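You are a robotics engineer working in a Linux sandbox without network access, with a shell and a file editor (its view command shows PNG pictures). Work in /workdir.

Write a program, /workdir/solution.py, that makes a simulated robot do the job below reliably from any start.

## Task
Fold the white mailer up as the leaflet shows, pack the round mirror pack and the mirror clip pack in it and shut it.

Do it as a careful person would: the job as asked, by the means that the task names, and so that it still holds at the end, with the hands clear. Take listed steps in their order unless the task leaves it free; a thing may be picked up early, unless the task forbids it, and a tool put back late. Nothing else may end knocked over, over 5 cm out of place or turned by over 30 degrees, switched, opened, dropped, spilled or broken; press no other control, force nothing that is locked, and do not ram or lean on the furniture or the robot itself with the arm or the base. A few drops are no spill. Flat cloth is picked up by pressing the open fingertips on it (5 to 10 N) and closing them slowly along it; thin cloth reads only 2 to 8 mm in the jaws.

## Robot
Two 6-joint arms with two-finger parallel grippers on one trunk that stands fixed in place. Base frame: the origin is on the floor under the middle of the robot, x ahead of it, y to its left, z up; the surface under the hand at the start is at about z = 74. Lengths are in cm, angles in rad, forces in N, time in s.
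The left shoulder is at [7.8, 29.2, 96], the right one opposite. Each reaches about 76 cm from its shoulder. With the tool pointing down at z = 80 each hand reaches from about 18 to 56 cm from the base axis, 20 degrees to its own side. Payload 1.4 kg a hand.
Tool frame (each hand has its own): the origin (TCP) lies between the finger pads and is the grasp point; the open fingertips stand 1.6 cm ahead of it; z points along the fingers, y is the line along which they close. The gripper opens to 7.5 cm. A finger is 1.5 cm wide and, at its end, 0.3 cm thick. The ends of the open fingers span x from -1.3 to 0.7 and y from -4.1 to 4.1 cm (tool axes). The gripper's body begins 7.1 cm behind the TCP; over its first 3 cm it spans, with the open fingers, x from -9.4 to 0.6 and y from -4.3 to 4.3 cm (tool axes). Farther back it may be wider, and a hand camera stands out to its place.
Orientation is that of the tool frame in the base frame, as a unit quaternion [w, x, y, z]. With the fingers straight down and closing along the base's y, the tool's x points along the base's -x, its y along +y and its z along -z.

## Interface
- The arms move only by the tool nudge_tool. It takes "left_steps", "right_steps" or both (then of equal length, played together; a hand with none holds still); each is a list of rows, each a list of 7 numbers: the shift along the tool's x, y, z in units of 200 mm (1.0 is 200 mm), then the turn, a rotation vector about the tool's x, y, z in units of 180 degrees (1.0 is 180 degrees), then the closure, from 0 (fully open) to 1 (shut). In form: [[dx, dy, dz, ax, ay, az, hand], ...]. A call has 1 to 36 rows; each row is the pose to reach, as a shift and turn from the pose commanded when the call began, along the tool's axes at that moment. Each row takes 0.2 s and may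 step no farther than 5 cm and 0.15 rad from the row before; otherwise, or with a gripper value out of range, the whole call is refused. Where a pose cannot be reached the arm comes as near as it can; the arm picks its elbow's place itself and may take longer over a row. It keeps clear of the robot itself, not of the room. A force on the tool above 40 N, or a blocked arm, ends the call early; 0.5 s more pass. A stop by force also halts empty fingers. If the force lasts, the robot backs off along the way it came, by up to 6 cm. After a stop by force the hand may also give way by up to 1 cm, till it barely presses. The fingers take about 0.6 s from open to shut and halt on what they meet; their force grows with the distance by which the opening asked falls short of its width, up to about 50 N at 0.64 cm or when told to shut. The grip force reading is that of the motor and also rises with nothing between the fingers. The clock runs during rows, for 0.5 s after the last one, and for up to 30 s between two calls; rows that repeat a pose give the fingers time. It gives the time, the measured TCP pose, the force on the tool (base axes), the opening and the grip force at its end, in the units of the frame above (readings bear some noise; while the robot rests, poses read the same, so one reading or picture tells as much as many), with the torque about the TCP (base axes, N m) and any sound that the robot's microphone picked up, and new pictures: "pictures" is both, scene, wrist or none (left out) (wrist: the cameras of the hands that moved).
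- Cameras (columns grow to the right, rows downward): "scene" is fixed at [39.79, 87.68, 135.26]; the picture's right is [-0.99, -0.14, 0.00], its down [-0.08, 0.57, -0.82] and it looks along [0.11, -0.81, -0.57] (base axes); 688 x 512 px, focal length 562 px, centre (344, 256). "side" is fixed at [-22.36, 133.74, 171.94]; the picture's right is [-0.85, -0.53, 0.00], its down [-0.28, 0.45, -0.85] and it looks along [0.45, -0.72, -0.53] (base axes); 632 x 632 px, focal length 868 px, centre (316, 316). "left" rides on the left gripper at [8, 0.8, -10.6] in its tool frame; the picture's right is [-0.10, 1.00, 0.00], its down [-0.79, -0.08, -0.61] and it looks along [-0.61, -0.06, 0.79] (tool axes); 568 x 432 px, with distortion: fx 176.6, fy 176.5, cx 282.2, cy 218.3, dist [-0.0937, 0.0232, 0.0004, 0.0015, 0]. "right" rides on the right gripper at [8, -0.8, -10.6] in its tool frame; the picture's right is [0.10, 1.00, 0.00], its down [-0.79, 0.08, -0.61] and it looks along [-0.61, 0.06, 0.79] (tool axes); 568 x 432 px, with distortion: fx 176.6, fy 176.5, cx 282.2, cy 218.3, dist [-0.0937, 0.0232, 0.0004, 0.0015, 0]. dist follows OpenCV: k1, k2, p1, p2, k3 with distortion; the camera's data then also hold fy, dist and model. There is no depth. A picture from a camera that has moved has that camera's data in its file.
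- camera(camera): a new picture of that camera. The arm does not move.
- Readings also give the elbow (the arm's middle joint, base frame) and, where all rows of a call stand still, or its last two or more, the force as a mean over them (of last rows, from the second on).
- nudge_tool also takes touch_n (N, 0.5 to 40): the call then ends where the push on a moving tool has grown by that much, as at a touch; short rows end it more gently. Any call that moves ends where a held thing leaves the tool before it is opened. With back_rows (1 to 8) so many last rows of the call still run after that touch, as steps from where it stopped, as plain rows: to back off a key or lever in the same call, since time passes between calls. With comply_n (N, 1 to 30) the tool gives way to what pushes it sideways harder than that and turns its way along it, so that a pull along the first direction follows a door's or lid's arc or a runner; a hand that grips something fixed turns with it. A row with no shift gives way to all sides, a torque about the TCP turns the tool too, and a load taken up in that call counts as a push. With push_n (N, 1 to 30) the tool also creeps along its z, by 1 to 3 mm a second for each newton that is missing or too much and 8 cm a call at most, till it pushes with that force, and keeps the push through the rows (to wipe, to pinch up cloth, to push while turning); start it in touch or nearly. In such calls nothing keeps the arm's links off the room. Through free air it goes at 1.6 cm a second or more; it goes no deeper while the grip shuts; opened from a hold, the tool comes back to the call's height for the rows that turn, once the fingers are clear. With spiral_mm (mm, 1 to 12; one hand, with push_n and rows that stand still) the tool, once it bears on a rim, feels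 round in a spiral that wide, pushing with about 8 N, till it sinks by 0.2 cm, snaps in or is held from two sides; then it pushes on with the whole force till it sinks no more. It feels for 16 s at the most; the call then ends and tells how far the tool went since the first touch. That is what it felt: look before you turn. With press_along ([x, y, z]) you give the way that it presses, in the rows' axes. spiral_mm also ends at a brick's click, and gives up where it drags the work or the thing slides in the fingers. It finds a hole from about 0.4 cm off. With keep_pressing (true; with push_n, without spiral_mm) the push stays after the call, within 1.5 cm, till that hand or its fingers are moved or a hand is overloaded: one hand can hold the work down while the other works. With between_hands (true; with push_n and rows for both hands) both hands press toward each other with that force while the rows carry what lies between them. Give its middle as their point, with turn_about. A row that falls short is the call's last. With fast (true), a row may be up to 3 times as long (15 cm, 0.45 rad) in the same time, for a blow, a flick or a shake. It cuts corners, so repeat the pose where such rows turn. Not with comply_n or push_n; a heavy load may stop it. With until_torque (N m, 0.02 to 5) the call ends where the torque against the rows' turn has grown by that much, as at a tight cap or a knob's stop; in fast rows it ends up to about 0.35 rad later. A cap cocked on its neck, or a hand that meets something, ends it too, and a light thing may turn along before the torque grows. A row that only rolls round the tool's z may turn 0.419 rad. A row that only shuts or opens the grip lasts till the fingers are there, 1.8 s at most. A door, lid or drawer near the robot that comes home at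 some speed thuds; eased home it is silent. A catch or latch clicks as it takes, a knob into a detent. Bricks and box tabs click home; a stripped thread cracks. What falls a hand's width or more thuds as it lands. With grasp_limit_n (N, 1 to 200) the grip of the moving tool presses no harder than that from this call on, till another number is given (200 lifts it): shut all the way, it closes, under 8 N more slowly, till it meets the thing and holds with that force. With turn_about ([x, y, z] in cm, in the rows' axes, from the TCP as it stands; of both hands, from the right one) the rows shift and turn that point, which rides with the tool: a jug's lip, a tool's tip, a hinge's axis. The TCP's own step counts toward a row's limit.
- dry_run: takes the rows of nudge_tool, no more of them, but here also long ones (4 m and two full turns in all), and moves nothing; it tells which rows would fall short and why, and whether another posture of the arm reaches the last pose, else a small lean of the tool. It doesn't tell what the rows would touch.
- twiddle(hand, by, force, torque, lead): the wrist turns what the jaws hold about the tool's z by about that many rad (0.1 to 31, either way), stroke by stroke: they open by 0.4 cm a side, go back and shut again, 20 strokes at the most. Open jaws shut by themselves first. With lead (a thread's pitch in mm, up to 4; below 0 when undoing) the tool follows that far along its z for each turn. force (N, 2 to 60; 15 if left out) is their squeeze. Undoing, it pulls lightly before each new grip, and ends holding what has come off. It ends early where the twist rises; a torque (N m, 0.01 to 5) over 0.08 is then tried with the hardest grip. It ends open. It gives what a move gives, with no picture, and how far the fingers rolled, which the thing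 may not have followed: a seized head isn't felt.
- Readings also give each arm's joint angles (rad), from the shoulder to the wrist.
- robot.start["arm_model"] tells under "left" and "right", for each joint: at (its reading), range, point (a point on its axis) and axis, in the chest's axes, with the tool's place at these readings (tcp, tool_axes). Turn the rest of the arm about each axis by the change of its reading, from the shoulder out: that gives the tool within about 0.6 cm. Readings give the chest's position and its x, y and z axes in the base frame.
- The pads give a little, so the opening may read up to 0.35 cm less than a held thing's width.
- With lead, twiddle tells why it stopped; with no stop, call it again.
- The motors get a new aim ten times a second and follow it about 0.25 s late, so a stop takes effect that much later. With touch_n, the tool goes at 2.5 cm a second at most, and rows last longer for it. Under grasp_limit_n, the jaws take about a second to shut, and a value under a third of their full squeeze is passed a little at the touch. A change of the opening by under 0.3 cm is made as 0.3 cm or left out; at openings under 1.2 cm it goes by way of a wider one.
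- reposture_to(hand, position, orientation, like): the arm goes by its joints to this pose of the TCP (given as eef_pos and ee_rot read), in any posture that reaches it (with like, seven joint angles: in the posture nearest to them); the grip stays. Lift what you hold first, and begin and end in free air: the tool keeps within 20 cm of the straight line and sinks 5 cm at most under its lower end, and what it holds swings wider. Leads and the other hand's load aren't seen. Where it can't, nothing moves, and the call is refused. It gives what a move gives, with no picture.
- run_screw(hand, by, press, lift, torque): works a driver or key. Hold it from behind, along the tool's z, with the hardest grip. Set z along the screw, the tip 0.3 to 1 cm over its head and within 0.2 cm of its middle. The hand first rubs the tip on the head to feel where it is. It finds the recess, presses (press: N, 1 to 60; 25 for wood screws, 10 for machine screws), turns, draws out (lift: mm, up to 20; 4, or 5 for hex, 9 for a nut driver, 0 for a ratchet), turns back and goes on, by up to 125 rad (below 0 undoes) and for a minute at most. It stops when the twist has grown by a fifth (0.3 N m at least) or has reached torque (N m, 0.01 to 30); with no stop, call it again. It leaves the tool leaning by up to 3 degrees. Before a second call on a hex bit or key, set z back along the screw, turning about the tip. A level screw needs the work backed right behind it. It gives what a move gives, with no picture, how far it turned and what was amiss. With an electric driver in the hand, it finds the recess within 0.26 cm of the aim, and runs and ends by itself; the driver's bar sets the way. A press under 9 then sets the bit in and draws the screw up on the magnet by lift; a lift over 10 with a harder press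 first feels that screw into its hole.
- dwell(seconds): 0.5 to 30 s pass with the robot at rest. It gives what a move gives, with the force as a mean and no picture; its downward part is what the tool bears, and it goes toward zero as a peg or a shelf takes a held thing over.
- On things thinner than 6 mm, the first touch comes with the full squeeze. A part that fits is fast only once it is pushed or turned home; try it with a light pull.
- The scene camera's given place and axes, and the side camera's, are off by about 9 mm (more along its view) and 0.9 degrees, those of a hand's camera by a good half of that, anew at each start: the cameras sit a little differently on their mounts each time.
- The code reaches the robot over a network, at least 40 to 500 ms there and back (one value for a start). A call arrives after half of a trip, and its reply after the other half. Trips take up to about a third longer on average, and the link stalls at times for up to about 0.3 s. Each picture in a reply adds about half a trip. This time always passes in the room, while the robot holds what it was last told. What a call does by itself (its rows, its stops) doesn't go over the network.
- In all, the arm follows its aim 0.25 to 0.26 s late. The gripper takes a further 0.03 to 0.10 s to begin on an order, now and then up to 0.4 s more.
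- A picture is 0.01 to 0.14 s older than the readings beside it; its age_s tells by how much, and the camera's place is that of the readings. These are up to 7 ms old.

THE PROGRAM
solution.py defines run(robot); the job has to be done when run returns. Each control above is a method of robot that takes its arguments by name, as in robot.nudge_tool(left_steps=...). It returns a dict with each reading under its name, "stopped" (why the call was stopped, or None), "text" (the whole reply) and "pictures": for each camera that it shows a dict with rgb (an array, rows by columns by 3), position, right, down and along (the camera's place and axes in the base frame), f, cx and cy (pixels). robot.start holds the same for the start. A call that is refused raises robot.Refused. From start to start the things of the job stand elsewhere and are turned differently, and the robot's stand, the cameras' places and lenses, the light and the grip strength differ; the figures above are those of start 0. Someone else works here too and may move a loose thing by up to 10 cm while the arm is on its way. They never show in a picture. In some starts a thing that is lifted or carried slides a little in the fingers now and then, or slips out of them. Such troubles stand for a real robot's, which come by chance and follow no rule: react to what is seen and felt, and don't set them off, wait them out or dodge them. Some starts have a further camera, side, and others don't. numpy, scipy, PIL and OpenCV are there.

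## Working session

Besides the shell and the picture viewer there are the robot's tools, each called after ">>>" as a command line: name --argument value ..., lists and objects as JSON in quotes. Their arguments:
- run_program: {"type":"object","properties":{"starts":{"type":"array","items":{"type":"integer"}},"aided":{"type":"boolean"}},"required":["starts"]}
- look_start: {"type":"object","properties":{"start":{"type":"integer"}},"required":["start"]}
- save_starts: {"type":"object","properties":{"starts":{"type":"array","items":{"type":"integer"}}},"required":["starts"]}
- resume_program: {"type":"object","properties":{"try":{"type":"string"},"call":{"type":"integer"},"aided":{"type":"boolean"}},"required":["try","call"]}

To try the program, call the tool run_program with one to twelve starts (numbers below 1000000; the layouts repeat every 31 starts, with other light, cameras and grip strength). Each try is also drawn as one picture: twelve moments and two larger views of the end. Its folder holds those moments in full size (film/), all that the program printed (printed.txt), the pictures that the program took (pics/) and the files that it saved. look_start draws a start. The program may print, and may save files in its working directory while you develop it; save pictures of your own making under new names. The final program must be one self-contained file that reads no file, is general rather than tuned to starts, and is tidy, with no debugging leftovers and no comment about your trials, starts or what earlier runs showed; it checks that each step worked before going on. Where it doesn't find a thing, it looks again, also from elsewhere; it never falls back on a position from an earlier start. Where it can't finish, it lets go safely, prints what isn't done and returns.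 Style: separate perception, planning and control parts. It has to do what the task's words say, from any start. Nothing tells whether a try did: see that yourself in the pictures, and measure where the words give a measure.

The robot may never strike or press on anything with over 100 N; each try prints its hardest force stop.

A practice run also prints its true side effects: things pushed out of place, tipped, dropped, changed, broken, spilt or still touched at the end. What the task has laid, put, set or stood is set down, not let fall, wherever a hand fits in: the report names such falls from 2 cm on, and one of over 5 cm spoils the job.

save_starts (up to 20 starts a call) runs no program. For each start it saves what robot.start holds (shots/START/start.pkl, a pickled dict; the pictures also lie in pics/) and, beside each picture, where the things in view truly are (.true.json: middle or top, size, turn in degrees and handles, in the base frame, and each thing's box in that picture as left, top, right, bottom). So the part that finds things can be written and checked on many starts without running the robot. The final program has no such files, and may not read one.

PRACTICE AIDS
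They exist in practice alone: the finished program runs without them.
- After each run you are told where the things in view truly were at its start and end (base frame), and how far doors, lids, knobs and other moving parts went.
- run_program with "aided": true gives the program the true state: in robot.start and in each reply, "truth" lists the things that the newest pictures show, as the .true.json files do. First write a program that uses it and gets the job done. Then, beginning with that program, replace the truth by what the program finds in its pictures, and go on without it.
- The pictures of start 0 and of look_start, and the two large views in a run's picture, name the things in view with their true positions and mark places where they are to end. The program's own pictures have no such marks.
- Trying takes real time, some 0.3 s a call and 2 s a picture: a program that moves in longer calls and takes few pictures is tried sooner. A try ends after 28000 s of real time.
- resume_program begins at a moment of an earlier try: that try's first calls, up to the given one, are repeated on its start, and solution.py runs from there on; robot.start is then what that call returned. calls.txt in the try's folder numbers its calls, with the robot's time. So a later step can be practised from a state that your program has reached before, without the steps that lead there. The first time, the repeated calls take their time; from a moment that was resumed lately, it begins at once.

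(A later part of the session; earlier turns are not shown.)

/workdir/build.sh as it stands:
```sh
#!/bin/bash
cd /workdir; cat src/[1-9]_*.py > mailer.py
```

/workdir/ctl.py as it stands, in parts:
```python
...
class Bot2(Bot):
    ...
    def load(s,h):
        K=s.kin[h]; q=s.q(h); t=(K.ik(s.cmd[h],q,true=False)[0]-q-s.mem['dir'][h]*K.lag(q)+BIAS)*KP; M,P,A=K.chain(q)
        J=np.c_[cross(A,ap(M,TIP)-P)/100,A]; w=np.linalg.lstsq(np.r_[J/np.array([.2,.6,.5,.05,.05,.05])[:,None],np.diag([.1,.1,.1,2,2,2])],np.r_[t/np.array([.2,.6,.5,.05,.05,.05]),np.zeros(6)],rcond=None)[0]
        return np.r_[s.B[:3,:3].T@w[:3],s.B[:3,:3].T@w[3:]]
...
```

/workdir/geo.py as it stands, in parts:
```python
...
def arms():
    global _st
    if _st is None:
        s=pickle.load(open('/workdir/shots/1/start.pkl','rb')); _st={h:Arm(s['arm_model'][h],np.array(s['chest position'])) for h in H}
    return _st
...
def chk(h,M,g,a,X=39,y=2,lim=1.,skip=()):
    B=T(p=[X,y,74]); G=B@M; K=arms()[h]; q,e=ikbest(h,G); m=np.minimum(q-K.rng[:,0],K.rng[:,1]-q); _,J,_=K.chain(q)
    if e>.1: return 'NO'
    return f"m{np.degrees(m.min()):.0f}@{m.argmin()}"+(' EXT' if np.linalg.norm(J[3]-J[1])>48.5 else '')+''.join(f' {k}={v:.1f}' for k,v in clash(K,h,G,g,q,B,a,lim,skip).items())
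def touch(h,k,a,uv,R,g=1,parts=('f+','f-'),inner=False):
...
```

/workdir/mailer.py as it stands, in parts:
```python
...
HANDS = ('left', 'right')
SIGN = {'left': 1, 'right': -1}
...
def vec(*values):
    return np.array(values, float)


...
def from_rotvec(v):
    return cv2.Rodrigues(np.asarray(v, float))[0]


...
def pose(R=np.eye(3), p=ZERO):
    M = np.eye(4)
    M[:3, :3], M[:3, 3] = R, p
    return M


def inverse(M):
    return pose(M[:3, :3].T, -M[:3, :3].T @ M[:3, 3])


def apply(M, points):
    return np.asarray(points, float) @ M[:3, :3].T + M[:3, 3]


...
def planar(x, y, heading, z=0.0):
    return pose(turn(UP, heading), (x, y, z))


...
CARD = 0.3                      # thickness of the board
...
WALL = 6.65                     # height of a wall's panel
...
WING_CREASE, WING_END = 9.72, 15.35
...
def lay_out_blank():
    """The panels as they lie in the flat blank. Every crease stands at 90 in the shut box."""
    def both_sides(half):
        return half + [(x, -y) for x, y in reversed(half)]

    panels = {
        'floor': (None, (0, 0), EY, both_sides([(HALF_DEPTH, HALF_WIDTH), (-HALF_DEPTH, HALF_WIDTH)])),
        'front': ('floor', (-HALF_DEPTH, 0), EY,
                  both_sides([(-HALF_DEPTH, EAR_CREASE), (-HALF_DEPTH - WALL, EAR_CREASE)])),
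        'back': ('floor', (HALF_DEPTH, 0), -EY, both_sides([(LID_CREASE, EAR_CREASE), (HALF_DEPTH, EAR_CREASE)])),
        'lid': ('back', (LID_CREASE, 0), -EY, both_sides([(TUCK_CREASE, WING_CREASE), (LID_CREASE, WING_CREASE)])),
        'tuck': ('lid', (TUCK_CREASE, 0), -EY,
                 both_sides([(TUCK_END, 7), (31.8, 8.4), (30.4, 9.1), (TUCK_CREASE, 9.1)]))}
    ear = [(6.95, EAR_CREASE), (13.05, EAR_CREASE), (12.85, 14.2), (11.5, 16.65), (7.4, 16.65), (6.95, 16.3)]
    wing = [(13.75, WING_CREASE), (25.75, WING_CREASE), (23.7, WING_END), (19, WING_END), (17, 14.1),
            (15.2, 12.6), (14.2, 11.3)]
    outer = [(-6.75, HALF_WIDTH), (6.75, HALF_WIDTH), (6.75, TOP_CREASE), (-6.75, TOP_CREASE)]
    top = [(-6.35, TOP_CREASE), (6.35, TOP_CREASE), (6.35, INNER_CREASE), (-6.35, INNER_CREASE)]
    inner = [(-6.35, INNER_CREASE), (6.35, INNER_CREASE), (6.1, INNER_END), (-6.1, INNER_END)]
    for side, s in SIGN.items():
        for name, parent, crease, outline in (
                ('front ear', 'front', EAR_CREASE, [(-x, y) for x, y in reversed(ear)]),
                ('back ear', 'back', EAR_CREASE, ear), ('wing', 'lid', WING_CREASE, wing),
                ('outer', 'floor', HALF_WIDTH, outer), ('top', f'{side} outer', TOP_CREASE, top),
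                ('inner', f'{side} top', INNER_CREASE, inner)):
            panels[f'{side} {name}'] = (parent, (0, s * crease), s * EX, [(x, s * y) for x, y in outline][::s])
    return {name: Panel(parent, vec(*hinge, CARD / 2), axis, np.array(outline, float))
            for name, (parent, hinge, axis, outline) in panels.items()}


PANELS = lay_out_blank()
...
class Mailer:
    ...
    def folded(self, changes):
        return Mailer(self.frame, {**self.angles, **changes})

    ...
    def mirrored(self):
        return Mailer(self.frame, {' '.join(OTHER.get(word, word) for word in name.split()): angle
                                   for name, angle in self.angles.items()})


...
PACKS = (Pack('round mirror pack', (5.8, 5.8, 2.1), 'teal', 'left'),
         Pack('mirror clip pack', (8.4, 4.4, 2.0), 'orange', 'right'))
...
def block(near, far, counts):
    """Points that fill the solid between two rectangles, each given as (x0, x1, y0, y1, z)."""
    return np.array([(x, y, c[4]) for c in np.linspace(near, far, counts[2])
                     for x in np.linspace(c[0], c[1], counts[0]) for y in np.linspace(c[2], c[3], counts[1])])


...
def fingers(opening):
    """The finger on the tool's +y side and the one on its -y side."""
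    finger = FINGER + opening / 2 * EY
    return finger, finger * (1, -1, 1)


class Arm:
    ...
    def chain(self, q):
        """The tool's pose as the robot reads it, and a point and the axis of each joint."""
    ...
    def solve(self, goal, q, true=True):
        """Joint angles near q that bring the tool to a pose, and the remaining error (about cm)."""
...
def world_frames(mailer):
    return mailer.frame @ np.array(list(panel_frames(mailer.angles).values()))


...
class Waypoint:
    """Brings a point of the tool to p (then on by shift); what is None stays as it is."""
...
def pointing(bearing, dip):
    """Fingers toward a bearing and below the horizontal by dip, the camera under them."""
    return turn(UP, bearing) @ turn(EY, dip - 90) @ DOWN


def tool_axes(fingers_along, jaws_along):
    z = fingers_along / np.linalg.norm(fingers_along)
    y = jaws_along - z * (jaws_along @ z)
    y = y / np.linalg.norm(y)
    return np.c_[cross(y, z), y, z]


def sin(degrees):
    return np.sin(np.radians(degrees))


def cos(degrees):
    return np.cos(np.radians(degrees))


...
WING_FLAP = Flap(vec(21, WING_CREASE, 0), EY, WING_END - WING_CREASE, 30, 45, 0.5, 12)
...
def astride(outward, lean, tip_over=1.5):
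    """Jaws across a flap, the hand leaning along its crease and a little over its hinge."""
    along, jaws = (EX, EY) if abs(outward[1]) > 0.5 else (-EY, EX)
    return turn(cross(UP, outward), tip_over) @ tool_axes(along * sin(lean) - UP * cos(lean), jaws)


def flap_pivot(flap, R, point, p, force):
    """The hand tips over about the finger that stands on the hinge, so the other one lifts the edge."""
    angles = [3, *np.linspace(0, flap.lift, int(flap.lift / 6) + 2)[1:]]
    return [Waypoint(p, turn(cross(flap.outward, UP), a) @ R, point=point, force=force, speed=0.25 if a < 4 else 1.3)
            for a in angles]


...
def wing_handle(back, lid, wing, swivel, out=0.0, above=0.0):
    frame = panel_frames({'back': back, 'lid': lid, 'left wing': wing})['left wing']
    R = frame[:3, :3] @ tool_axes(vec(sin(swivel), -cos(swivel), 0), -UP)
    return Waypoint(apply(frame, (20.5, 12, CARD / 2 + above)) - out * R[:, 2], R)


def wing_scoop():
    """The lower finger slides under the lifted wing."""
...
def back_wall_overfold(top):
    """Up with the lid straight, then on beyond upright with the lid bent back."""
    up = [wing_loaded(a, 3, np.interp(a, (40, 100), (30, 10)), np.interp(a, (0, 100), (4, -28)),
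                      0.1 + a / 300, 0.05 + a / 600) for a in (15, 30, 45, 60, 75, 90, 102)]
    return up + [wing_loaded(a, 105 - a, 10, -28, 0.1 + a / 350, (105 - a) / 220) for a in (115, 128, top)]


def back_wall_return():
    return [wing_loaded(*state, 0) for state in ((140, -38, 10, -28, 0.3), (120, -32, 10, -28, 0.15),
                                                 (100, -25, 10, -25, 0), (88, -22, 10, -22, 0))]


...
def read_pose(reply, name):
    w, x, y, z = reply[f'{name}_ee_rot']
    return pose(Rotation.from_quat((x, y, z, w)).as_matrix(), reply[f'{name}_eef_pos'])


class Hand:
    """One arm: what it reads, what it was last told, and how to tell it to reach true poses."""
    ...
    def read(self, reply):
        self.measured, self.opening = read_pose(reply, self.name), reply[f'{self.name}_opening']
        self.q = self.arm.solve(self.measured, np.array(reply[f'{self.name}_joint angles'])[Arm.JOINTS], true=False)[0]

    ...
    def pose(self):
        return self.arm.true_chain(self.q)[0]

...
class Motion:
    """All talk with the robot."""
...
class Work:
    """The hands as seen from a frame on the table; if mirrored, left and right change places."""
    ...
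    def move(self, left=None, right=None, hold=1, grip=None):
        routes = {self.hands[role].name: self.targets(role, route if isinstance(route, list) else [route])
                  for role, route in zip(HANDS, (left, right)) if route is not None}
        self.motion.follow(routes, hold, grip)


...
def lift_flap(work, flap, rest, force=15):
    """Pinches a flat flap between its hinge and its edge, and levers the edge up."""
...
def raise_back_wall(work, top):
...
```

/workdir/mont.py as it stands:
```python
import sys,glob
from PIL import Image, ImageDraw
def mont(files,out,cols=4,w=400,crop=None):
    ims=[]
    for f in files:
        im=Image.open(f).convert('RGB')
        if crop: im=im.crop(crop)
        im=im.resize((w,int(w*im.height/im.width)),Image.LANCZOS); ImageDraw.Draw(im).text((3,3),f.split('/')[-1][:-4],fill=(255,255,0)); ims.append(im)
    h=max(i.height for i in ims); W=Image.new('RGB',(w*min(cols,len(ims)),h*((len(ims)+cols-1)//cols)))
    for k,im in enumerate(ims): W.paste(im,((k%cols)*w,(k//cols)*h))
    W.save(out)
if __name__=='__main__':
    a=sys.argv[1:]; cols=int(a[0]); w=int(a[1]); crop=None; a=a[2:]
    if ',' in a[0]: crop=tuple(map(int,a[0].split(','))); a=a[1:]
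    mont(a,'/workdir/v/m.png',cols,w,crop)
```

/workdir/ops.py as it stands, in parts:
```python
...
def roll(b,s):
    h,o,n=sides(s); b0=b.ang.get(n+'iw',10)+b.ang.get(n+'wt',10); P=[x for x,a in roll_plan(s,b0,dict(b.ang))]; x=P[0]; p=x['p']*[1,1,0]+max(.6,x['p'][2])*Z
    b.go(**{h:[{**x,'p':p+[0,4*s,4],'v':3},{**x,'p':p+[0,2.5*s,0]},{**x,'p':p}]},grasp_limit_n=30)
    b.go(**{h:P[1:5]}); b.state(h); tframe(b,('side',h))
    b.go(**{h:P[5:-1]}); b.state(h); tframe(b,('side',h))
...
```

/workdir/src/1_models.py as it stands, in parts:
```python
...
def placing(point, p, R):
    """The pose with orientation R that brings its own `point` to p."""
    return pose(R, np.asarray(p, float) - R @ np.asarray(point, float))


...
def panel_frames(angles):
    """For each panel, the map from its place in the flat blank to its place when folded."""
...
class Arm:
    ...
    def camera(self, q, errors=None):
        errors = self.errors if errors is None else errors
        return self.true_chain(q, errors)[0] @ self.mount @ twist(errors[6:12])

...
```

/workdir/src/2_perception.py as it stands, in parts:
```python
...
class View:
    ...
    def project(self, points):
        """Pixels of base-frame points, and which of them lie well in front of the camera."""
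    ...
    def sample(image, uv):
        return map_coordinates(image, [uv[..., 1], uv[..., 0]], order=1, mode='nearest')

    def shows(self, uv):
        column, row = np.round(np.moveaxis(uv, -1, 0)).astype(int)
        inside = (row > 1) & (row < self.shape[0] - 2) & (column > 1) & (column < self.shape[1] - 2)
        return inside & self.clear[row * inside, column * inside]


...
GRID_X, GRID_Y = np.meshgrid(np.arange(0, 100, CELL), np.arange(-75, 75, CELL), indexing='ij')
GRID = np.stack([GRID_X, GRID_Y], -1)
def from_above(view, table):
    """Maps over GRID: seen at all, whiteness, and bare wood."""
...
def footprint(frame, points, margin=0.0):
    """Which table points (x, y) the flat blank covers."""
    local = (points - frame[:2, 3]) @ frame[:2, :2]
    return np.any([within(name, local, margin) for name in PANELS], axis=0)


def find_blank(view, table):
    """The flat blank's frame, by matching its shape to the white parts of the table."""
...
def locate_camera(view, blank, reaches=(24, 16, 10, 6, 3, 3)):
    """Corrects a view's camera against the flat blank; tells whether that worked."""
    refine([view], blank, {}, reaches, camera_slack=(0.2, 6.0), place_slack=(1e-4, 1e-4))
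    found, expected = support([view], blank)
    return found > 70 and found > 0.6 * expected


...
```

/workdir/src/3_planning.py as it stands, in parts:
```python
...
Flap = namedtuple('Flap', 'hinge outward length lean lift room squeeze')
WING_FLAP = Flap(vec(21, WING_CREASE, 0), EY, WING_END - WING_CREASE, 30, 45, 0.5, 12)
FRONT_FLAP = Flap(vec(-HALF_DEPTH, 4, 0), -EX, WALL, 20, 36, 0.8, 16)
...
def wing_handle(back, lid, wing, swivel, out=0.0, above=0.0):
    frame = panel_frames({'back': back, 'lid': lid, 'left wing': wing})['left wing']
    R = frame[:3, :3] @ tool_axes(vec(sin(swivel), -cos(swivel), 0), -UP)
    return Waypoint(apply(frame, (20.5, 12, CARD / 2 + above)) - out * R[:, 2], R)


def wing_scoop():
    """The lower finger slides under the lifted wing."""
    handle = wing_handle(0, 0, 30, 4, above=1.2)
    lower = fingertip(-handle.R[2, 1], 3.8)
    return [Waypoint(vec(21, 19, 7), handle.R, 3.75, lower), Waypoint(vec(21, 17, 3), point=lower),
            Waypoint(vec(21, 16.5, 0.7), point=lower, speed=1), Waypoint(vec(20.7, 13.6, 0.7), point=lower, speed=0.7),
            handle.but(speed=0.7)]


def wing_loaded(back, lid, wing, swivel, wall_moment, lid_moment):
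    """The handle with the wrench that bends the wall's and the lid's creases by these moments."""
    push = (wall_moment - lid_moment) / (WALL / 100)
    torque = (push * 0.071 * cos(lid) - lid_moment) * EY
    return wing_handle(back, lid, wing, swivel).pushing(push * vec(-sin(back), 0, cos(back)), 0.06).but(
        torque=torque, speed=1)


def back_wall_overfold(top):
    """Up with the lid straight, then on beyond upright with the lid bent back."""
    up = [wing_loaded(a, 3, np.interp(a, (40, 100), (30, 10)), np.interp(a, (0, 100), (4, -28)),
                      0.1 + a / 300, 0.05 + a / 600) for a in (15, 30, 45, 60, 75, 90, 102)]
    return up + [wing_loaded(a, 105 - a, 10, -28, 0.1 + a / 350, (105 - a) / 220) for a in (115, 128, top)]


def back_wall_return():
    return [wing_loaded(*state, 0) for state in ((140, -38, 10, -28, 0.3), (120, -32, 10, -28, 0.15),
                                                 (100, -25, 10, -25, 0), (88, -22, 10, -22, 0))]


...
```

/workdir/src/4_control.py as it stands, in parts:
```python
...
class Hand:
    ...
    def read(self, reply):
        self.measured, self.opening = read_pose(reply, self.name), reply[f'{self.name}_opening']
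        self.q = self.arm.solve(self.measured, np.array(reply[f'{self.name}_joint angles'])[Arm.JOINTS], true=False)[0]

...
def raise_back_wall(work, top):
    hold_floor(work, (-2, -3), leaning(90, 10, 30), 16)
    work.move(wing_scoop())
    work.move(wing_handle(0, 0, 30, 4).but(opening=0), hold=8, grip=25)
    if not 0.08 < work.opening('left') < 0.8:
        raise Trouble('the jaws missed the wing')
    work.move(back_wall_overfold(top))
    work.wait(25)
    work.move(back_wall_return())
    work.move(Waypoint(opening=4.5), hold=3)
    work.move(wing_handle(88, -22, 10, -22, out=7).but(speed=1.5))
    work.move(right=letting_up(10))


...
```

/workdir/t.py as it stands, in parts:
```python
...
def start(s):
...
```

```bash
cd /workdir && cat > chk.py <<'EOF'
"""offline kinematic checker for mailer.py"""
from mailer import *
import pickle,sys
ST=pickle.load(open('/workdir/shots/1/start.pkl','rb'))
class Fake:
    class Refused(Exception): pass
    def __init__(s):
        s.start=ST; s.rows=[]; s.H={h:Hand(h,ST) for h in HANDS}; s.cmd={h:s.H[h].command for h in HANDS}; s.q={h:s.H[h].q for h in HANDS}; s.op={h:7.5 for h in HANDS}; s.tag=''
    def reply(s):
        r=dict(text='',stopped=None)
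        for h in HANDS:
            x,y,z,w=Rotation.from_matrix(s.cmd[h][:3,:3]).as_quat(); o=s.op[h]
            r.update({h+'_eef_pos':s.cmd[h][:3,3],h+'_ee_rot':[w,x,y,z],h+'_joint angles':np.insert(s.q[h],2,0),h+'_opening':6.2 if abs(o-4.9)<.01 else max(o,.24)})
        return r
    def nudge_tool(s,left_steps=None,right_steps=None,**k):
        base=dict(s.cmd); S={h:x for h,x in zip(HANDS,(left_steps,right_steps)) if x}
        for i in range(len(next(iter(S.values())))):
            for h,x in S.items():
                r=np.array(x[i]); s.cmd[h]=base[h]@pose(from_rotvec(r[3:6]*np.pi),r[:3]*20); s.op[h]=7.5*(1-r[6]); s.q[h]=s.H[h].arm.solve(s.cmd[h],s.q[h],true=False)[0]
            s.rows.append((dict(s.q),dict(s.op),dict(s.cmd),tuple(S),s.tag))
        return s.reply()
    def dwell(s,**k): return s.reply()
    reposture_to=dwell
def hexa(a,b,n): return block(a,b,n)
def cloud(arm,h,q,op):
    M,J,_=arm.chain(q); c=.8*SIGN[h]
    cyl=np.array([(-4.4+3.2*np.cos(t),3.2*np.sin(t),z) for t in np.arange(0,6.28,.6) for z in np.arange(-10,-23,-2.)])
    f=fingers(op); G={'f':np.vstack(f)[::2],'body':block((-9.4,.6,-4.3,4.3,-7.1),(-9.4,.6,-4.3,4.3,-10.1),(6,6,2)),'wrist':cyl,
      'cam':np.r_[block((7,10.5,c-1.4,c+1.4,-10),(7,10.5,c-1.4,c+1.4,-13.5),(2,2,3)),block((-2,8,-.7,.7,-12),(-2,8,-.7,.7,-13.5),(6,2,2))]}
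    P=apply(M,np.vstack(list(G.values()))); N=np.concatenate([[n]*len(v) for n,v in G.items()])
    u=J[4]-apply(M,[-4.35,0,-16.7]); u/=np.linalg.norm(u); L=np.r_[np.linspace(J[4],J[4]+3*u,3),np.linspace(J[4],J[3],4),np.linspace(J[3],J[2],10)]
    return np.r_[P,L],np.r_[N,['link']*len(L)],np.r_[np.zeros(len(P)),[3.3]*len(L)],np.linalg.norm(J[3]-J[1])
def pdist(P,A):
    Bv=np.roll(A,-1,0)-A; d=P[:,None,:2]-A; t=np.clip((d*Bv).sum(2)/(Bv*Bv).sum(1),0,1); e=np.linalg.norm(d-t[...,None]*Bv,axis=2).min(1)
    e[((d[...,0]*Bv[:,1]-d[...,1]*Bv[:,0])<0).all(1)]=0
    return np.hypot(e,np.maximum(np.abs(P[:,2]-.15)-.15,0))
def report(f,mailer=None,ok=(),every=2,lim=1.):
    from scipy.spatial.distance import cdist
    out={}; lo=lambda k,v: out.__setitem__(k,min(out.get(k,99),v))
    for q,op,cmd,moved,tag in f.rows[::-every][::-1]:
        C={h:cloud(f.H[h].arm,h,q[h],op[h]) for h in HANDS}
        for h in moved:
            A=f.H[h].arm; m=np.degrees(np.minimum(q[h]-A.low,A.high-q[h])); P,N,r,ext=C[h]
            if m.min()<6: lo(f'{h[0]}J{m.argmin()}',m.min())
            if ext>48.8: lo(h[0]+'ext',50-ext)
            pl=np.maximum(P[:,0]-r-16.5,P[:,2]-r-85).min()
            if pl<.5: lo(h[0]+'plate',pl)
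            tb=(P[:,2]-r-74)[N!='f'].min()
            if tb<1: lo(h[0]+'table',tb)
            m_=tag if isinstance(tag,Mailer) else mailer
            if m_ is not None:
                for n,F in zip(PANELS,world_frames(m_)):
                    if abs(F[2,2])>.999 and abs(F[2,3]-74)<.05: continue
                    d=pdist(apply(inverse(F),P),PANELS[n].outline)-r
                    for k in set(N[d<lim]):
                        if not any(o in n or o==h[0]+k for o in ok if k=='f' or o==h[0]+k): lo(f'{h[0]}{k}:{n}',d[N==k].min())
        a,b=C['left'],C['right']; d=(cdist(a[0][::2],b[0][::2])-a[2][::2,None]-b[2][None,::2]).min()
        if d<3.5: lo('apart',d)
    return ' '.join(f'{k}={v:.1f}' for k,v in out.items())
def trial(fn,X,y,hd,ang={},mirror=False,ok=(),clash=True,start=None):
    f=Fake(); mo=Motion(f); m=Mailer(planar(X,y,hd,74)).folded(ang); (start or stand_by)(mo,m); f.rows=[]; w=Work(mo,m.frame,mirror)
    try: fn(w,m); 
    except Trouble as t: return 'TROUBLE '+str(t)[-17:]+' @%d'%len(f.rows)
    return report(f,(m.mirrored() if mirror else m) if clash else None,ok) or 'ok'
def stand_by(mo,m):
    w=Work(mo,planar(*m.frame[:2,3],0,74)); w.move(Waypoint(vec(-6,20,17),pointing(0,75),0),Waypoint(vec(-6,-20,17),pointing(0,75),0))
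W1={'back':83,'lid':-27,'left wing':15,'left back ear':-41,'right back ear':-41}
W2={**W1,'front':84,'left front ear':-42,'right front ear':-42}
W3={**W2,**{f'{s} {w} ear':85 for s in HANDS for w in('front','back')}}
TRAY={**W3,'front':89,'back':89,**{f'{s} {w}':90 for s in HANDS for w in('outer','top','inner','front ear','back ear')}}
EOF
cat > t2.py <<'EOF'
from chk import *
from multiprocessing import Pool
def f1(w,m): lift_flap(w,WING_FLAP,1); stand_by(w.motion,m); raise_back_wall(w,158)
def job(a): return a,trial(f1,*a,clash=False)
if __name__=='__main__':
    for a,r in Pool(2).map(job,[(X,y,h) for X in(27,31,35,38,41) for y in(0,6,12) for h in(-10,5,20,35)]): print(a,r)
EOF
time OMP_NUM_THREADS=1 python3 t2.py
```

```text
(27, 0, -10) ltable=-1.6 lext=1.0 rplate=-3.8 lplate=-1.8
(27, 0, 5) TROUBLE  left arm's reach @163
(27, 0, 20) TROUBLE  left arm's reach @163
(27, 0, 35) TROUBLE  left arm's reach @163
(27, 6, -10) TROUBLE  left arm's reach @236
(27, 6, 5) TROUBLE  left arm's reach @163
(27, 6, 20) TROUBLE  left arm's reach @162
(27, 6, 35) TROUBLE  left arm's reach @180
(27, 12, -10) TROUBLE  left arm's reach @108
(27, 12, 5) TROUBLE  left arm's reach @179
(27, 12, 20) TROUBLE  left arm's reach @179
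(27, 12, 35) TROUBLE  left arm's reach @178
(31, 0, -10) TROUBLE  left arm's reach @146
(31, 0, 5) TROUBLE  left arm's reach @182
(31, 0, 20) TROUBLE  left arm's reach @163
(31, 0, 35) TROUBLE  left arm's reach @164
(31, 6, -10) TROUBLE  left arm's reach @144
(31, 6, 5) ltable=-1.1 rplate=-0.7 lJ2=0.6 lplate=-3.2
(31, 6, 20) TROUBLE  left arm's reach @162
(31, 6, 35) TROUBLE  left arm's reach @182
(31, 12, -10) TROUBLE  left arm's reach @144
(31, 12, 5) TROUBLE  left arm's reach @236
(31, 12, 20) TROUBLE  left arm's reach @179
(31, 12, 35) TROUBLE  left arm's reach @181
(35, 0, -10) TROUBLE  left arm's reach @54
(35, 0, 5) TROUBLE  left arm's reach @73
(35, 0, 20) TROUBLE  left arm's reach @53
(35, 0, 35) TROUBLE  left arm's reach @53
(35, 6, -10) TROUBLE  left arm's reach @145
(35, 6, 5) ltable=-1.9 lext=-0.1 lplate=-0.1
(35, 6, 20) TROUBLE  left arm's reach @180
(35, 6, 35) TROUBLE  left arm's reach @164
(35, 12, -10) TROUBLE  left arm's reach @144
(35, 12, 5) TROUBLE  left arm's reach @145
(35, 12, 20) TROUBLE  left arm's reach @179
(35, 12, 35) TROUBLE  left arm's reach @181
(38, 0, -10) TROUBLE  left arm's reach @71
(38, 0, 5) TROUBLE  left arm's reach @55
(38, 0, 20) TROUBLE  left arm's reach @53
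(38, 0, 35) TROUBLE  left arm's reach @53
(38, 6, -10) TROUBLE  left arm's reach @145
(38, 6, 5) TROUBLE  left arm's reach @146
(38, 6, 20) TROUBLE  left arm's reach @70
(38, 6, 35) TROUBLE  left arm's reach @52
(38, 12, -10) TROUBLE  left arm's reach @145
(38, 12, 5) TROUBLE  left arm's reach @145
(38, 12, 20) ltable=-1.5 lext=0.5 rtable=-0.2 lplate=-3.7 lJ2=0.6
(38, 12, 35) TROUBLE  left arm's reach @181
(41, 0, -10) TROUBLE  left arm's reach @0
(41, 0, 5) TROUBLE  left arm's reach @54
(41, 0, 20) TROUBLE  left arm's reach @53
(41, 0, 35) TROUBLE  left arm's reach @53
(41, 6, -10) TROUBLE  left arm's reach @70
(41, 6, 5) TROUBLE  left arm's reach @71
(41, 6, 20) TROUBLE  left arm's reach @52
(41, 6, 35) TROUBLE  left arm's reach @52
(41, 12, -10) TROUBLE  left arm's reach @145
(41, 12, 5) TROUBLE  left arm's reach @145
(41, 12, 20) ltable=-2.2 lext=-1.6 rtable=-0.6 lplate=-1.5 lJ2=5.6
(41, 12, 35) TROUBLE  left arm's reach @81
real	0m16.064s
user	0m22.687s
sys	0m0.405s
```

```bash
cd /workdir && cat > t3.py <<'EOF'
from chk import *
np.set_printoptions(linewidth=200,suppress=True,precision=1)
A=Hand('left',ST).arm; print(np.degrees(A.low),np.degrees(A.high))
def best(M,A=A,sg=1):
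    b=None
    for r in (0,-1.3,1.3):
        q,e=A.solve(M,np.array([-.5*sg,.5,A.home[2],.5,A.home[4],r]),true=False); q,e=A.solve(M,q,true=False)
        if b is None or e<b[1]-.01: b=(q,e)
    return b
if __name__=='__main__':
  for P in ((35,6,5),(31,6,20),(35,12,5),(31,0,5)):
    print(P); F=planar(*P,74)
    for w in wing_scoop()[:1]+[wing_handle(0,0,30,4)]+back_wall_overfold(158)[1::2]+back_wall_return()[-1:]+[wing_handle(88,-22,10,-22,out=7)]:
        q,e=best(F@placing(w.point,w.p,w.R)); J=A.chain(q)[1]; print('  ',np.degrees(q).round(),round(e,1),round(np.linalg.norm(J[3]-J[1])))
EOF
python3 t3.py
```

```text
[-148.  -88.    2.  -88.    2. -118.] [173. 118. 175.  88. 178. 118.]
(35, 6, 5)
   [-14.  73.  41.  73.  30. -10.] 0.0 50
   [-6. 73. 59. 42. 30.  4.] 0.0 48
   [ -6.  47.  91.  21.  30. -11.] 0.0 40
   [ -6.  27. 115.  11.  27. -33.] 0.0 33
   [ -5.   8. 137.   5.  28. -60.] 0.0 25
   [ -4.  -2. 153.  -5.  30. -67.] 0.0 18
   [ -3.   3. 164. -22.  30. -67.] 0.0 14
   [ -6.  33. 100.  50.  24. -67.] 0.0 38
   [-15.  37.  87.  78.  26. -89.] 0.0 41
(31, 6, 20)
   [-24.  42. 101.  36.  30.  -2.] 0.0 37
   [-15.  51. 109.   4.  31.  17.] 0.0 35
   [-13.  28. 129.  -8.  34.   2.] 0.0 28
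   [-11.   6. 147. -15.  33. -16.] 0.0 20
   [ -4. -20. 165. -14.  38. -38.] 0.0 13
   [  5. -39. 175. -10.  47. -42.] 0.7 8
   [  7. -31. 175.  -9.  47. -46.] 4.0 8
   [-11.   8. 137.  17.  25. -44.] 0.0 24
   [-25.  11. 125.  56.  25. -77.] 0.0 29
(35, 12, 5)
   [-20.  82.  23.  88.  31. -18.] 1.0 51
   [-13.  81.  42.  63.  30.  -9.] 0.0 50
   [-13.  51.  81.  40.  28. -26.] 0.0 43
   [-15.  32. 105.  34.  24. -53.] 0.0 36
   [-17.  14. 127.  32.  24. -86.] 0.0 29
   [-18.   4. 142.  25.  25. -97.] 0.0 23
   [ -20.    8.  151.   17.   25. -102.] 0.0 19
   [-15.  40.  89.  72.  26. -88.] 0.0 41
   [-23.  42.  80.  88.  30. -99.] 1.0 43
(31, 0, 5)
   [-7. 55. 78. 44. 30.  2.] 0.0 44
   [ 0. 61. 85. 17. 31. 17.] 0.0 42
   [  2.  38. 109.   0.  34.   2.] 0.0 35
   [  4.  19. 130. -10.  33. -17.] 0.0 27
   [  8.  -1. 151. -16.  36. -41.] 0.0 19
   [ 14. -11. 165. -27.  43. -46.] 0.0 13
   [ 18.   1. 175. -50.  45. -43.] 0.2 8
   [  3.  21. 119.  22.  25. -45.] 0.0 31
   [ -7.  23. 109.  54.  24. -71.] 0.0 35
```

```bash
cd /workdir && cat > t2.py <<'EOF'
from t3 import *
from multiprocessing import Pool
def margin(ws,F,A=A):
    q=None; worst=(99,'')
    for i,w in enumerate(ws):
        M=F@placing(w.point,w.p,w.R); q,e=best(M,A) if q is None else A.solve(M,q,true=False)
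        J=A.chain(q)[1]; m=np.degrees(np.minimum(q-A.low,A.high-q)); m[2]=min(m[2],(49.8-np.linalg.norm(J[3]-J[1]))*4+6)
        worst=min(worst,(m.min()-10*e,f'{i}J{m.argmin()}'))
    return worst
def ws(): 
    s=wing_scoop(); return [Waypoint(WING_FLAP.hinge+2.4*EY,astride(EY,30)),flap_pivot(WING_FLAP,astride(EY,30),TIP,WING_FLAP.hinge+2*EY,ZERO)[-1],s[2].but(R=s[0].R),wing_handle(0,0,30,4)]+back_wall_overfold(158)[1::2]+back_wall_return()[-1:]
def job(a): return margin(ws(),planar(*a,74))
if __name__=='__main__':
  for h in (-10,0,10,20,30):
    print('heading',h)
    for y in (-8,-4,0,4,8,12):
        r=Pool(2).map(job,[(X,y,h) for X in range(28,43,2)]); print('%3d'%y,' '.join('%3d:%s'%(max(-99,m),t) for m,t in r))
EOF
time OMP_NUM_THREADS=1 python3 t2.py
```

```text
[-148.  -88.    2.  -88.    2. -118.] [173. 118. 175.  88. 178. 118.]
heading -10
 -8 -99:8J2 -20:1J2 -34:1J2 -40:1J2 -55:1J2 -99:8J2 -99:8J2 -96:2J2
 -4   5:1J2   1:1J2 -11:2J2 -99:8J2 -31:3J2 -99:8J2 -99:8J2 -97:2J2
  0   7:2J2  -1:2J2 -19:2J2 -99:8J2 -47:2J2 -67:2J2 -99:8J2 -99:2J2
  4   3:2J2  -7:2J2 -99:8J2 -99:8J2 -55:2J2 -99:8J2 -99:8J2 -99:2J2
  8  -4:8J5 -28:2J2 -99:8J2 -99:8J2 -60:2J2 -99:8J2 -99:8J2 -99:8J2
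 12 -52:2J2 -25:8J5 -40:2J2 -50:2J2 -63:2J2 -79:2J2 -99:8J2 -99:2J2
heading 0
 -8 -99:8J2 -99:8J2 -23:1J2 -41:1J2 -53:1J2 -99:8J2 -75:1J2 -87:1J2
 -4   0:8J2   2:1J2  -3:1J2 -99:8J2 -24:1J2 -40:1J2 -99:8J2 -64:1J2
  0  -4:8J2   2:8J2   7:8J2   3:1J2 -99:8J2 -99:8J2 -99:8J2 -46:2J2
  4   1:8J2   5:8J2  10:8J2   3:2J2  -7:2J2 -99:8J2 -40:2J2 -56:2J2
  8  11:8J2  11:2J2   4:2J2 -99:8J2 -99:8J2 -99:8J2 -47:2J2 -64:2J2
 12 -13:8J5  -7:8J5  -3:2J2 -24:2J2 -99:8J2 -99:8J2 -63:2J2 -69:2J2
heading 10
 -8  -3:1J2 -99:8J2 -99:8J2 -99:8J2 -39:1J2 -60:1J2 -72:1J2 -99:8J2
 -4 -21:8J2 -10:8J2   0:1J2 -99:8J2 -99:8J2 -28:1J2 -49:1J2 -62:1J2
  0 -32:8J2 -21:8J2  -9:8J2   0:8J2   0:1J2 -99:8J2 -21:1J2 -40:1J2
  4 -28:8J2 -19:8J2  -9:8J2   0:8J2   5:8J2   3:1J2 -99:8J2 -99:8J2
  8  -9:8J2  -4:8J2   0:8J2   4:8J2   8:8J2   5:2J2  -1:2J2 -17:2J2
 12   0:8J5   9:8J2  11:8J2  11:2J2   4:2J2 -99:8J2 -18:2J2 -99:8J2
heading 20
 -8   0:1J3  -5:1J3 -12:1J2 -99:8J2 -99:8J2 -99:8J2 -56:1J2 -68:1J2
 -4 -24:8J2 -18:8J2 -10:8J2  -3:1J2 -99:8J2 -99:8J2 -99:8J2 -51:1J2
  0 -43:8J2 -36:8J2 -28:8J2 -17:8J2  -5:8J2 -99:8J2 -99:8J2 -99:8J2
  4 -51:8J2 -45:8J2 -36:8J2 -25:8J2 -14:8J2  -1:8J2 -99:8J2 -99:8J2
  8 -38:8J2 -36:8J2 -30:8J2 -22:8J2 -12:8J2   0:8J2   4:8J2   0:1J2
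 12  -9:8J2 -11:8J2 -10:8J2  -6:8J2   0:8J2   3:8J2   7:8J2   6:1J2
heading 30
 -8   0:1J3  -4:1J3  -9:1J3 -16:1J3 -22:1J3 -99:8J2 -99:8J2 -99:8J2
 -4  -7:8J2  -6:8J2  -2:8J2   0:1J3  -7:1J3 -15:1J2 -99:8J2 -99:8J2
  0 -30:8J2 -30:8J2 -26:8J2 -20:8J2 -12:8J2  -2:8J2 -99:8J2 -99:8J2
  4 -48:8J2 -48:8J2 -44:8J2 -38:8J2 -29:8J2 -19:8J2  -6:8J2 -99:8J2
  8 -52:8J1 -54:8J2 -52:8J2 -45:8J2 -36:8J2 -26:8J2 -14:8J2   0:8J2
 12 -31:8J1 -36:8J2 -40:8J2 -37:8J2 -31:8J2 -22:8J2 -12:8J2   0:8J2
real	0m9.281s
user	0m10.330s
sys	0m0.786s
```

```bash
cd /workdir && cat > t4.py <<'EOF'
from t2 import *
def handle(back,lid,wing,sw,x=19):
    frame = panel_frames({'back': back, 'lid': lid, 'left wing': wing})['left wing']; R = frame[:3, :3] @ tool_axes(vec(sin(sw), -cos(sw), 0), -UP)
    return Waypoint(apply(frame, (x, 12, CARD / 2)), R)
def job(a):
    F=planar(*a,74); fl=WING_FLAP._replace(hinge=vec(20.3,WING_CREASE,0))
    p=margin([Waypoint(fl.hinge+2.4*EY,astride(EY,30)),flap_pivot(fl,astride(EY,30),TIP,fl.hinge+2*EY,ZERO)[-1]],F)[0]
    s=max((margin([handle(0,0,30,sw).but(0,5,1),handle(0,0,30,sw)],F)[0],sw) for sw in(4,14,24))
    e=max((margin([handle(60,3,23,-12),handle(120,-15,w,sw),handle(158,-53,w,sw),handle(88,-22,10,-22)],F)[0],sw,w) for sw in(-18,-28,-40) for w in (0,10))
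    return '%3d %3d/%2d %3d/%d/%2d'%(max(p,-99),max(s[0],-99),s[1],max(e[0],-99),-e[1],e[2])
if __name__=='__main__':
  for h in (-8,0,8,16):
    print('heading',h)
    for y in (2,5,8,11,14):
        print('%3d'%y,'|'.join(Pool(2).map(job,[(X,y,h) for X in range(25,41,3)])))
EOF
time OMP_NUM_THREADS=1 python3 t4.py
```

```text
[-148.  -88.    2.  -88.    2. -118.] [173. 118. 175.  88. 178. 118.]
heading -8
  2  35  29/24  17/28/ 0| 27  29/24  21/40/ 0| 19  29/24  21/40/ 0| 11  29/24  21/28/10|  2  23/24  19/40/10|-14  12/24  10/40/ 0
  5  37  27/24  17/40/ 0| 36  27/24  19/40/ 0| 28  27/24  19/28/10| 19  27/24  15/28/10| 10  20/24   9/40/ 0|  0   9/24   1/18/10
  8  38  27/14  12/40/10| 38  27/14  15/40/10| 36  26/24  11/40/10| 27  26/24   6/28/10| 17  16/24   0/40/ 0|  7   5/24  -7/18/10
 11  39  26/14   1/40/10| 40  25/24   6/40/10| 40  25/24   3/40/10| 34  22/24  -1/40/10| 24  11/24  -8/28/10| 13   0/24 -15/40/10
 14  40  26/14 -16/40/10| 41  25/24  -9/40/10| 42  25/24  -5/40/10| 40  16/24 -10/40/10| 30   5/24 -17/40/ 0| 19  -7/24 -24/28/10
heading 0
  2  36  31/24   7/18/ 0| 28  31/24  14/18/ 0| 20  31/24  18/40/ 0| 11  31/24  22/40/ 0|  2  32/24  22/40/10|-10  31/24  22/40/10
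  5  36  28/24  10/28/ 0| 37  29/24  16/28/ 0| 28  29/24  21/28/ 0| 19  29/24  21/28/ 0| 10  30/24  21/28/10|  0  28/24  22/28/10
  8  37  28/ 4  11/40/ 0| 37  27/24  17/40/ 0| 36  27/24  19/40/ 0| 27  28/24  20/28/10| 17  28/24  19/40/10|  7  24/24  15/40/ 0
 11  37  27/14   9/40/10| 38  27/14  13/40/10| 38  27/14  16/40/10| 34  26/24  13/40/10| 24  27/24   9/28/10| 13  18/24   5/40/ 0
 14  38  26/14  -6/40/10| 39  26/14   2/40/10| 40  25/24   7/40/10| 40  25/24   4/40/10| 29  23/24   0/40/10| 19  12/24  -4/40/ 0
heading 8
  2  37  33/24  -3/40/ 0| 29  33/24   3/40/ 0| 21  34/24  10/40/ 0| 12  34/24  16/40/ 0|  3  35/24  23/40/ 0|-13  35/24  23/28/ 0
  5  37  30/24   2/18/ 0| 36  30/24   6/18/ 0| 29  31/24  12/18/ 0| 20  32/24  16/40/ 0| 10  32/24  22/28/ 0|  0  33/24  22/40/ 0
  8  36  27/ 4   6/28/ 0| 36  28/24  10/28/ 0| 37  29/24  15/28/ 0| 27  29/24  21/28/ 0| 17  30/24  22/28/ 0|  7  31/24  22/40/10
 11  37  28/ 4   7/40/ 0| 37  28/ 4  11/40/ 0| 37  27/24  16/40/ 0| 34  28/24  20/40/ 0| 24  28/24  20/40/ 0| 13  29/24  21/28/10
 14  37  27/ 4   1/40/10| 38  27/14   9/40/10| 38  27/14  13/40/10| 38  27/14  18/40/10| 30  27/24  16/40/10| 19  27/24  14/28/10
heading 16
  2  37  30/14 -16/40/ 0| 31  30/14  -5/40/ 0| 22  35/24   3/40/ 0| 13  38/24   9/40/ 0|  4  38/24  15/40/ 0|-11  39/24  21/40/ 0
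  5  37  28/14 -18/40/ 0| 37  32/24  -6/40/ 0| 30  33/24   2/40/ 0| 21  34/24   8/40/ 0| 11  35/24  14/40/ 0|  1  36/24  21/40/ 0
  8  37  28/24  -3/18/ 0| 37  29/24   2/18/ 0| 36  31/24   5/18/ 0| 28  32/24   9/18/ 0| 18  33/24  15/40/ 0|  8  33/24  22/40/ 0
 11  36  27/ 4   0/40/ 0| 36  27/ 4   6/28/ 0| 36  28/24   9/28/ 0| 35  29/24  14/28/ 0| 24  30/24  19/28/ 0| 14  31/24  22/40/ 0
 14  37  28/ 4   1/40/ 0| 37  28/ 4   8/40/ 0| 37  27/ 4  12/40/ 0| 37  27/24  16/40/ 0| 30  28/24  20/40/ 0| 19  29/24  21/40/ 0
real	0m8.495s
user	0m14.371s
sys	0m0.502s
```

```bash
cd /workdir && python3 - <<'EOF'
p='/workdir/src/3_planning.py'; s=open(p).read()
s=s.replace("Flap(vec(21, WING_CREASE, 0)","Flap(vec(20.5, WING_CREASE, 0)").replace("apply(frame, (20.5, 12, CARD / 2 + above))","apply(frame, (19.2, 12, CARD / 2 + above))")
s=s.replace("wing_handle(0, 0, 30, 4, above=1.2)","wing_handle(0, 0, 30, 14, above=1.2)")
s=s.replace('''    return [Waypoint(vec(21, 19, 7), handle.R, 3.75, lower), Waypoint(vec(21, 17, 3), point=lower),
            Waypoint(vec(21, 16.5, 0.7), point=lower, speed=1), Waypoint(vec(20.7, 13.6, 0.7), point=lower, speed=0.7),''','''    return [Waypoint(vec(18, 19, 7), handle.R, 3.75, lower), Waypoint(vec(19.5, 17, 3), point=lower),
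            Waypoint(vec(19.5, 16.5, 0.7), point=lower, speed=1), Waypoint(vec(19.5, 13.6, 0.7), point=lower, speed=0.7),''')
s=s.replace("push * 0.071 * cos(lid)","push * 0.058 * cos(lid)").replace("np.interp(a, (40, 100), (30, 10)), np.interp(a, (0, 100), (4, -28))","np.interp(a, (40, 100), (30, 10)), np.interp(a, (0, 100), (14, -28))")
s=s.replace("wing_loaded(a, 105 - a, 10, -28,","wing_loaded(a, 105 - a, 6, -28,").replace("(140, -38, 10, -28, 0.3), (120, -32, 10, -28, 0.15)","(140, -38, 6, -28, 0.3), (120, -32, 8, -28, 0.15)")
open(p,'w').write(s)
p='/workdir/src/4_control.py'; s=open(p).read()
s=s.replace("wing_handle(0, 0, 30, 4)","wing_handle(0, 0, 30, 14)")
open(p,'w').write(s)
EOF
./build.sh; cat > t5.py <<'EOF'
from chk import *
from multiprocessing import Pool
def f1(w,m): lift_flap(w,WING_FLAP,1); stand_by(w.motion,m); raise_back_wall(w,158); stand_by(w.motion,m)
def job(a): return a,trial(f1,*a,clash=False)
if __name__=='__main__':
    for a,r in Pool(2).map(job,[(X,y,h) for X in(26,29,32,35) for y,h in((6.5,0),(5,4),(8,-4))]): print(a,r)
EOF
time OMP_NUM_THREADS=1 python3 t5.py
```

```text
(26, 6.5, 0) ltable=-0.1 rplate=-4.5 lplate=-2.4 lJ2=4.9
(26, 5, 4) TROUBLE  left arm's reach @163
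(26, 8, -4) ltable=-0.0 rplate=-4.4 lplate=-2.1 lJ5=3.4 lJ3=1.5
(29, 6.5, 0) ltable=-0.7 rplate=-1.9 lplate=-1.3 lJ3=5.4
(29, 5, 4) ltable=-0.8 rplate=-2.4 lJ2=0.6 lplate=-2.8
(29, 8, -4) ltable=-0.6 rplate=-1.7 lJ3=1.5
(32, 6.5, 0) ltable=-1.2 rplate=0.3 lJ3=3.4
(32, 5, 4) ltable=-1.3 rplate=0.3 lplate=-0.9
(32, 8, -4) TROUBLE  left arm's reach @216
(35, 6.5, 0) ltable=-1.9 lext=1.1 rtable=0.9 lJ3=1.5
(35, 5, 4) ltable=-2.0 lext=-0.5
(35, 8, -4) TROUBLE  left arm's reach @217
real	0m6.180s
user	0m10.273s
sys	0m0.481s
```

```bash
cd /workdir && cat >> src/2_perception.py <<'EOF'


# ---- The table's edge, free places and the packs -------------------------------------------

def find_table_edge(views, blank):
    """The x of the table's near edge: the line before the blank on which all views show a step."""
    table, steps = blank.frame[2, 3], [[] for _ in GRID_X]
    bare = ~footprint(blank.frame, GRID, 1.5)
    for view in views:
        uv, ahead = view.project(np.dstack([GRID, np.full(GRID_X.shape, table)]))
        seen = ahead & view.shows(uv) & bare & (np.abs(GRID_Y - view.camera[1, 3]) < 40)
        looks = np.stack([view.sample(image, uv) for image in (view.shade, view.warmth, view.redness)], -1)
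        for i in range(1, len(GRID_X) - 1):
            steps[i].append(np.abs(looks[i + 1] - looks[i - 1]).sum(-1)[seen[i + 1] & seen[i - 1]])
    steps = [np.concatenate(row or [[]]) for row in steps]
    strength = np.array([np.percentile(row, 30) if len(row) > 40 else 0 for row in steps])
    return GRID_X[np.argmax(strength * (GRID_X[:, 0] < blank.frame[0, 3] - WALL)), 0]


def free_ground(views, table, edge):
    """Map over GRID of the bare table top."""
    seen, _, wood = np.sum([from_above(view, table) for view in views], axis=0)
    return (wood > 0.4 * seen) & (GRID_X > edge)
EOF
./build.sh; cat > t2.py <<'EOF'
from t import *
for s in range(31):
    st,t,V=start(s); m=t['white mailer']; Tm=Mailer(planar(*m['centre'][:2],m['yaw']+90,74)); vs=[]
    for h,v in V.items():
        b=find_blank(v,74); ok=locate_camera(v,b); v.camera=Tm.frame@inverse(b.frame)@v.camera
        if ok: vs.append(v)
    e=find_table_edge(vs,Tm); seen,_,wood=np.sum([from_above(v,74) for v in vs],0); ob=(seen>0)&(wood==0)&~footprint(Tm.frame,GRID,.8)&(GRID_X>55)&(GRID_Y>-3)&(GRID_Y<16)
    ob=cv2.erode(ob.astype(np.uint8),np.ones((2,4),np.uint8))>0
    P=[t[p.name] for p in PACKS]
    print(s,'%.0f %.0f %.0f'%(*m['centre'][:2],m['yaw']+90),'edge',e,'%.0f'%(m['centre'][0]-e),'foot',GRID_X[ob].min() if ob.any() else None,*['(%.0f %.0f %.0f)'%(*p['centre'][:2],p['yaw']) for p in P])
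EOF
python3 t2.py
```

```text
0 41 7 -26 edge 14.5 27 foot None (50 44 -132) (52 -25 171)
1 42 0 -12 edge 15.0 27 foot 75.5 (47 37 138) (48 -33 -54)
2 34 -2 -13 edge 17.0 17 foot 70.5 (38 44 -75) (41 -31 -66)
3 38 -5 -27 edge 22.0 16 foot 77.5 (43 31 60) (45 -35 -5)
4 39 11 28 edge 16.0 23 foot 78.5 (41 41 -85) (44 -24 -42)
5 32 -1 -16 edge 17.0 15 foot 75.0 (43 38 -84) (40 -32 -160)
6 32 14 -29 edge 15.5 16 foot 68.0 (38 53 -82) (31 -22 116)
7 29 18 -15 edge 17.0 12 foot 72.0 (32 50 67) (39 -18 -149)
8 46 7 39 edge 27.0 19 foot None (49 38 -66) (47 -32 175)
9 39 17 35 edge 15.5 23 foot 69.5 (45 47 29) (40 -13 -178)
10 30 0 29 edge 15.5 14 foot 67.5 (32 43 121) (29 -28 127)
11 39 14 -22 edge 17.0 22 foot 72.5 (40 42 -114) (39 -28 146)
12 44 10 -27 edge 15.5 28 foot 77.0 (47 45 -33) (48 -23 -65)
13 41 4 13 edge 15.5 26 foot 81.0 (50 40 142) (53 -28 158)
14 41 3 38 edge 22.0 19 foot 76.5 (48 36 177) (41 -38 47)
15 38 7 11 edge 17.0 21 foot 71.5 (41 37 49) (38 -24 177)
16 42 4 38 edge 14.5 27 foot 72.5 (36 37 -166) (35 -32 -171)
17 43 15 31 edge 26.5 16 foot 82.0 (46 50 -68) (45 -16 -125)
18 32 18 -27 edge 17.0 15 foot 71.0 (40 48 113) (36 -17 120)
19 43 15 -9 edge 15.0 28 foot None (47 51 85) (51 -23 53)
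20 40 22 35 edge 15.5 24 foot None (35 51 -180) (43 -20 -35)
21 40 1 36 edge 22.0 18 foot 81.0 (47 43 45) (40 -26 87)
22 37 13 -4 edge 15.5 21 foot 68.5 (39 44 37) (38 -21 -90)
23 43 5 19 edge 16.0 27 foot 77.5 (44 41 140) (40 -25 102)
24 40 17 -28 edge 22.0 18 foot 79.5 (44 48 -50) (45 -19 -120)
25 32 9 5 edge 20.5 12 foot 71.0 (40 43 153) (39 -33 46)
26 37 9 38 edge 16.0 21 foot 76.0 (43 44 -156) (45 -22 -104)
27 33 -4 -34 edge 17.0 16 foot 74.5 (43 32 158) (37 -40 -147)
28 36 19 -7 edge 16.5 20 foot None (38 53 -144) (37 -16 -98)
29 43 12 -14 edge 16.0 27 foot 81.0 (51 42 -107) (47 -28 125)
30 46 18 27 edge 12.5 34 foot None (50 47 85) (56 -23 138)
```

```bash
cd /workdir && python3 mont.py 3 1500 shots/0/pics/000_right.png shots/30/pics/000_right.png shots/7/pics/000_right.png shots/25/pics/000_right.png shots/12/pics/000_left.png shots/7/pics/000_scene.png
```

```text
(no output)
```

View /workdir/v/m.png

```text
read_image /workdir/v/m.png failed: ret.returncode=1, ret.stderr=b'convert: the picture is 4500x2280 pixels; each side may be at most 4096\n'
```

```bash
cd /workdir && python3 mont.py 3 500 shots/0/pics/000_right.png shots/30/pics/000_right.png shots/7/pics/000_right.png shots/25/pics/000_right.png shots/12/pics/000_left.png shots/7/pics/000_scene.png
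```

```text
(no output)
```

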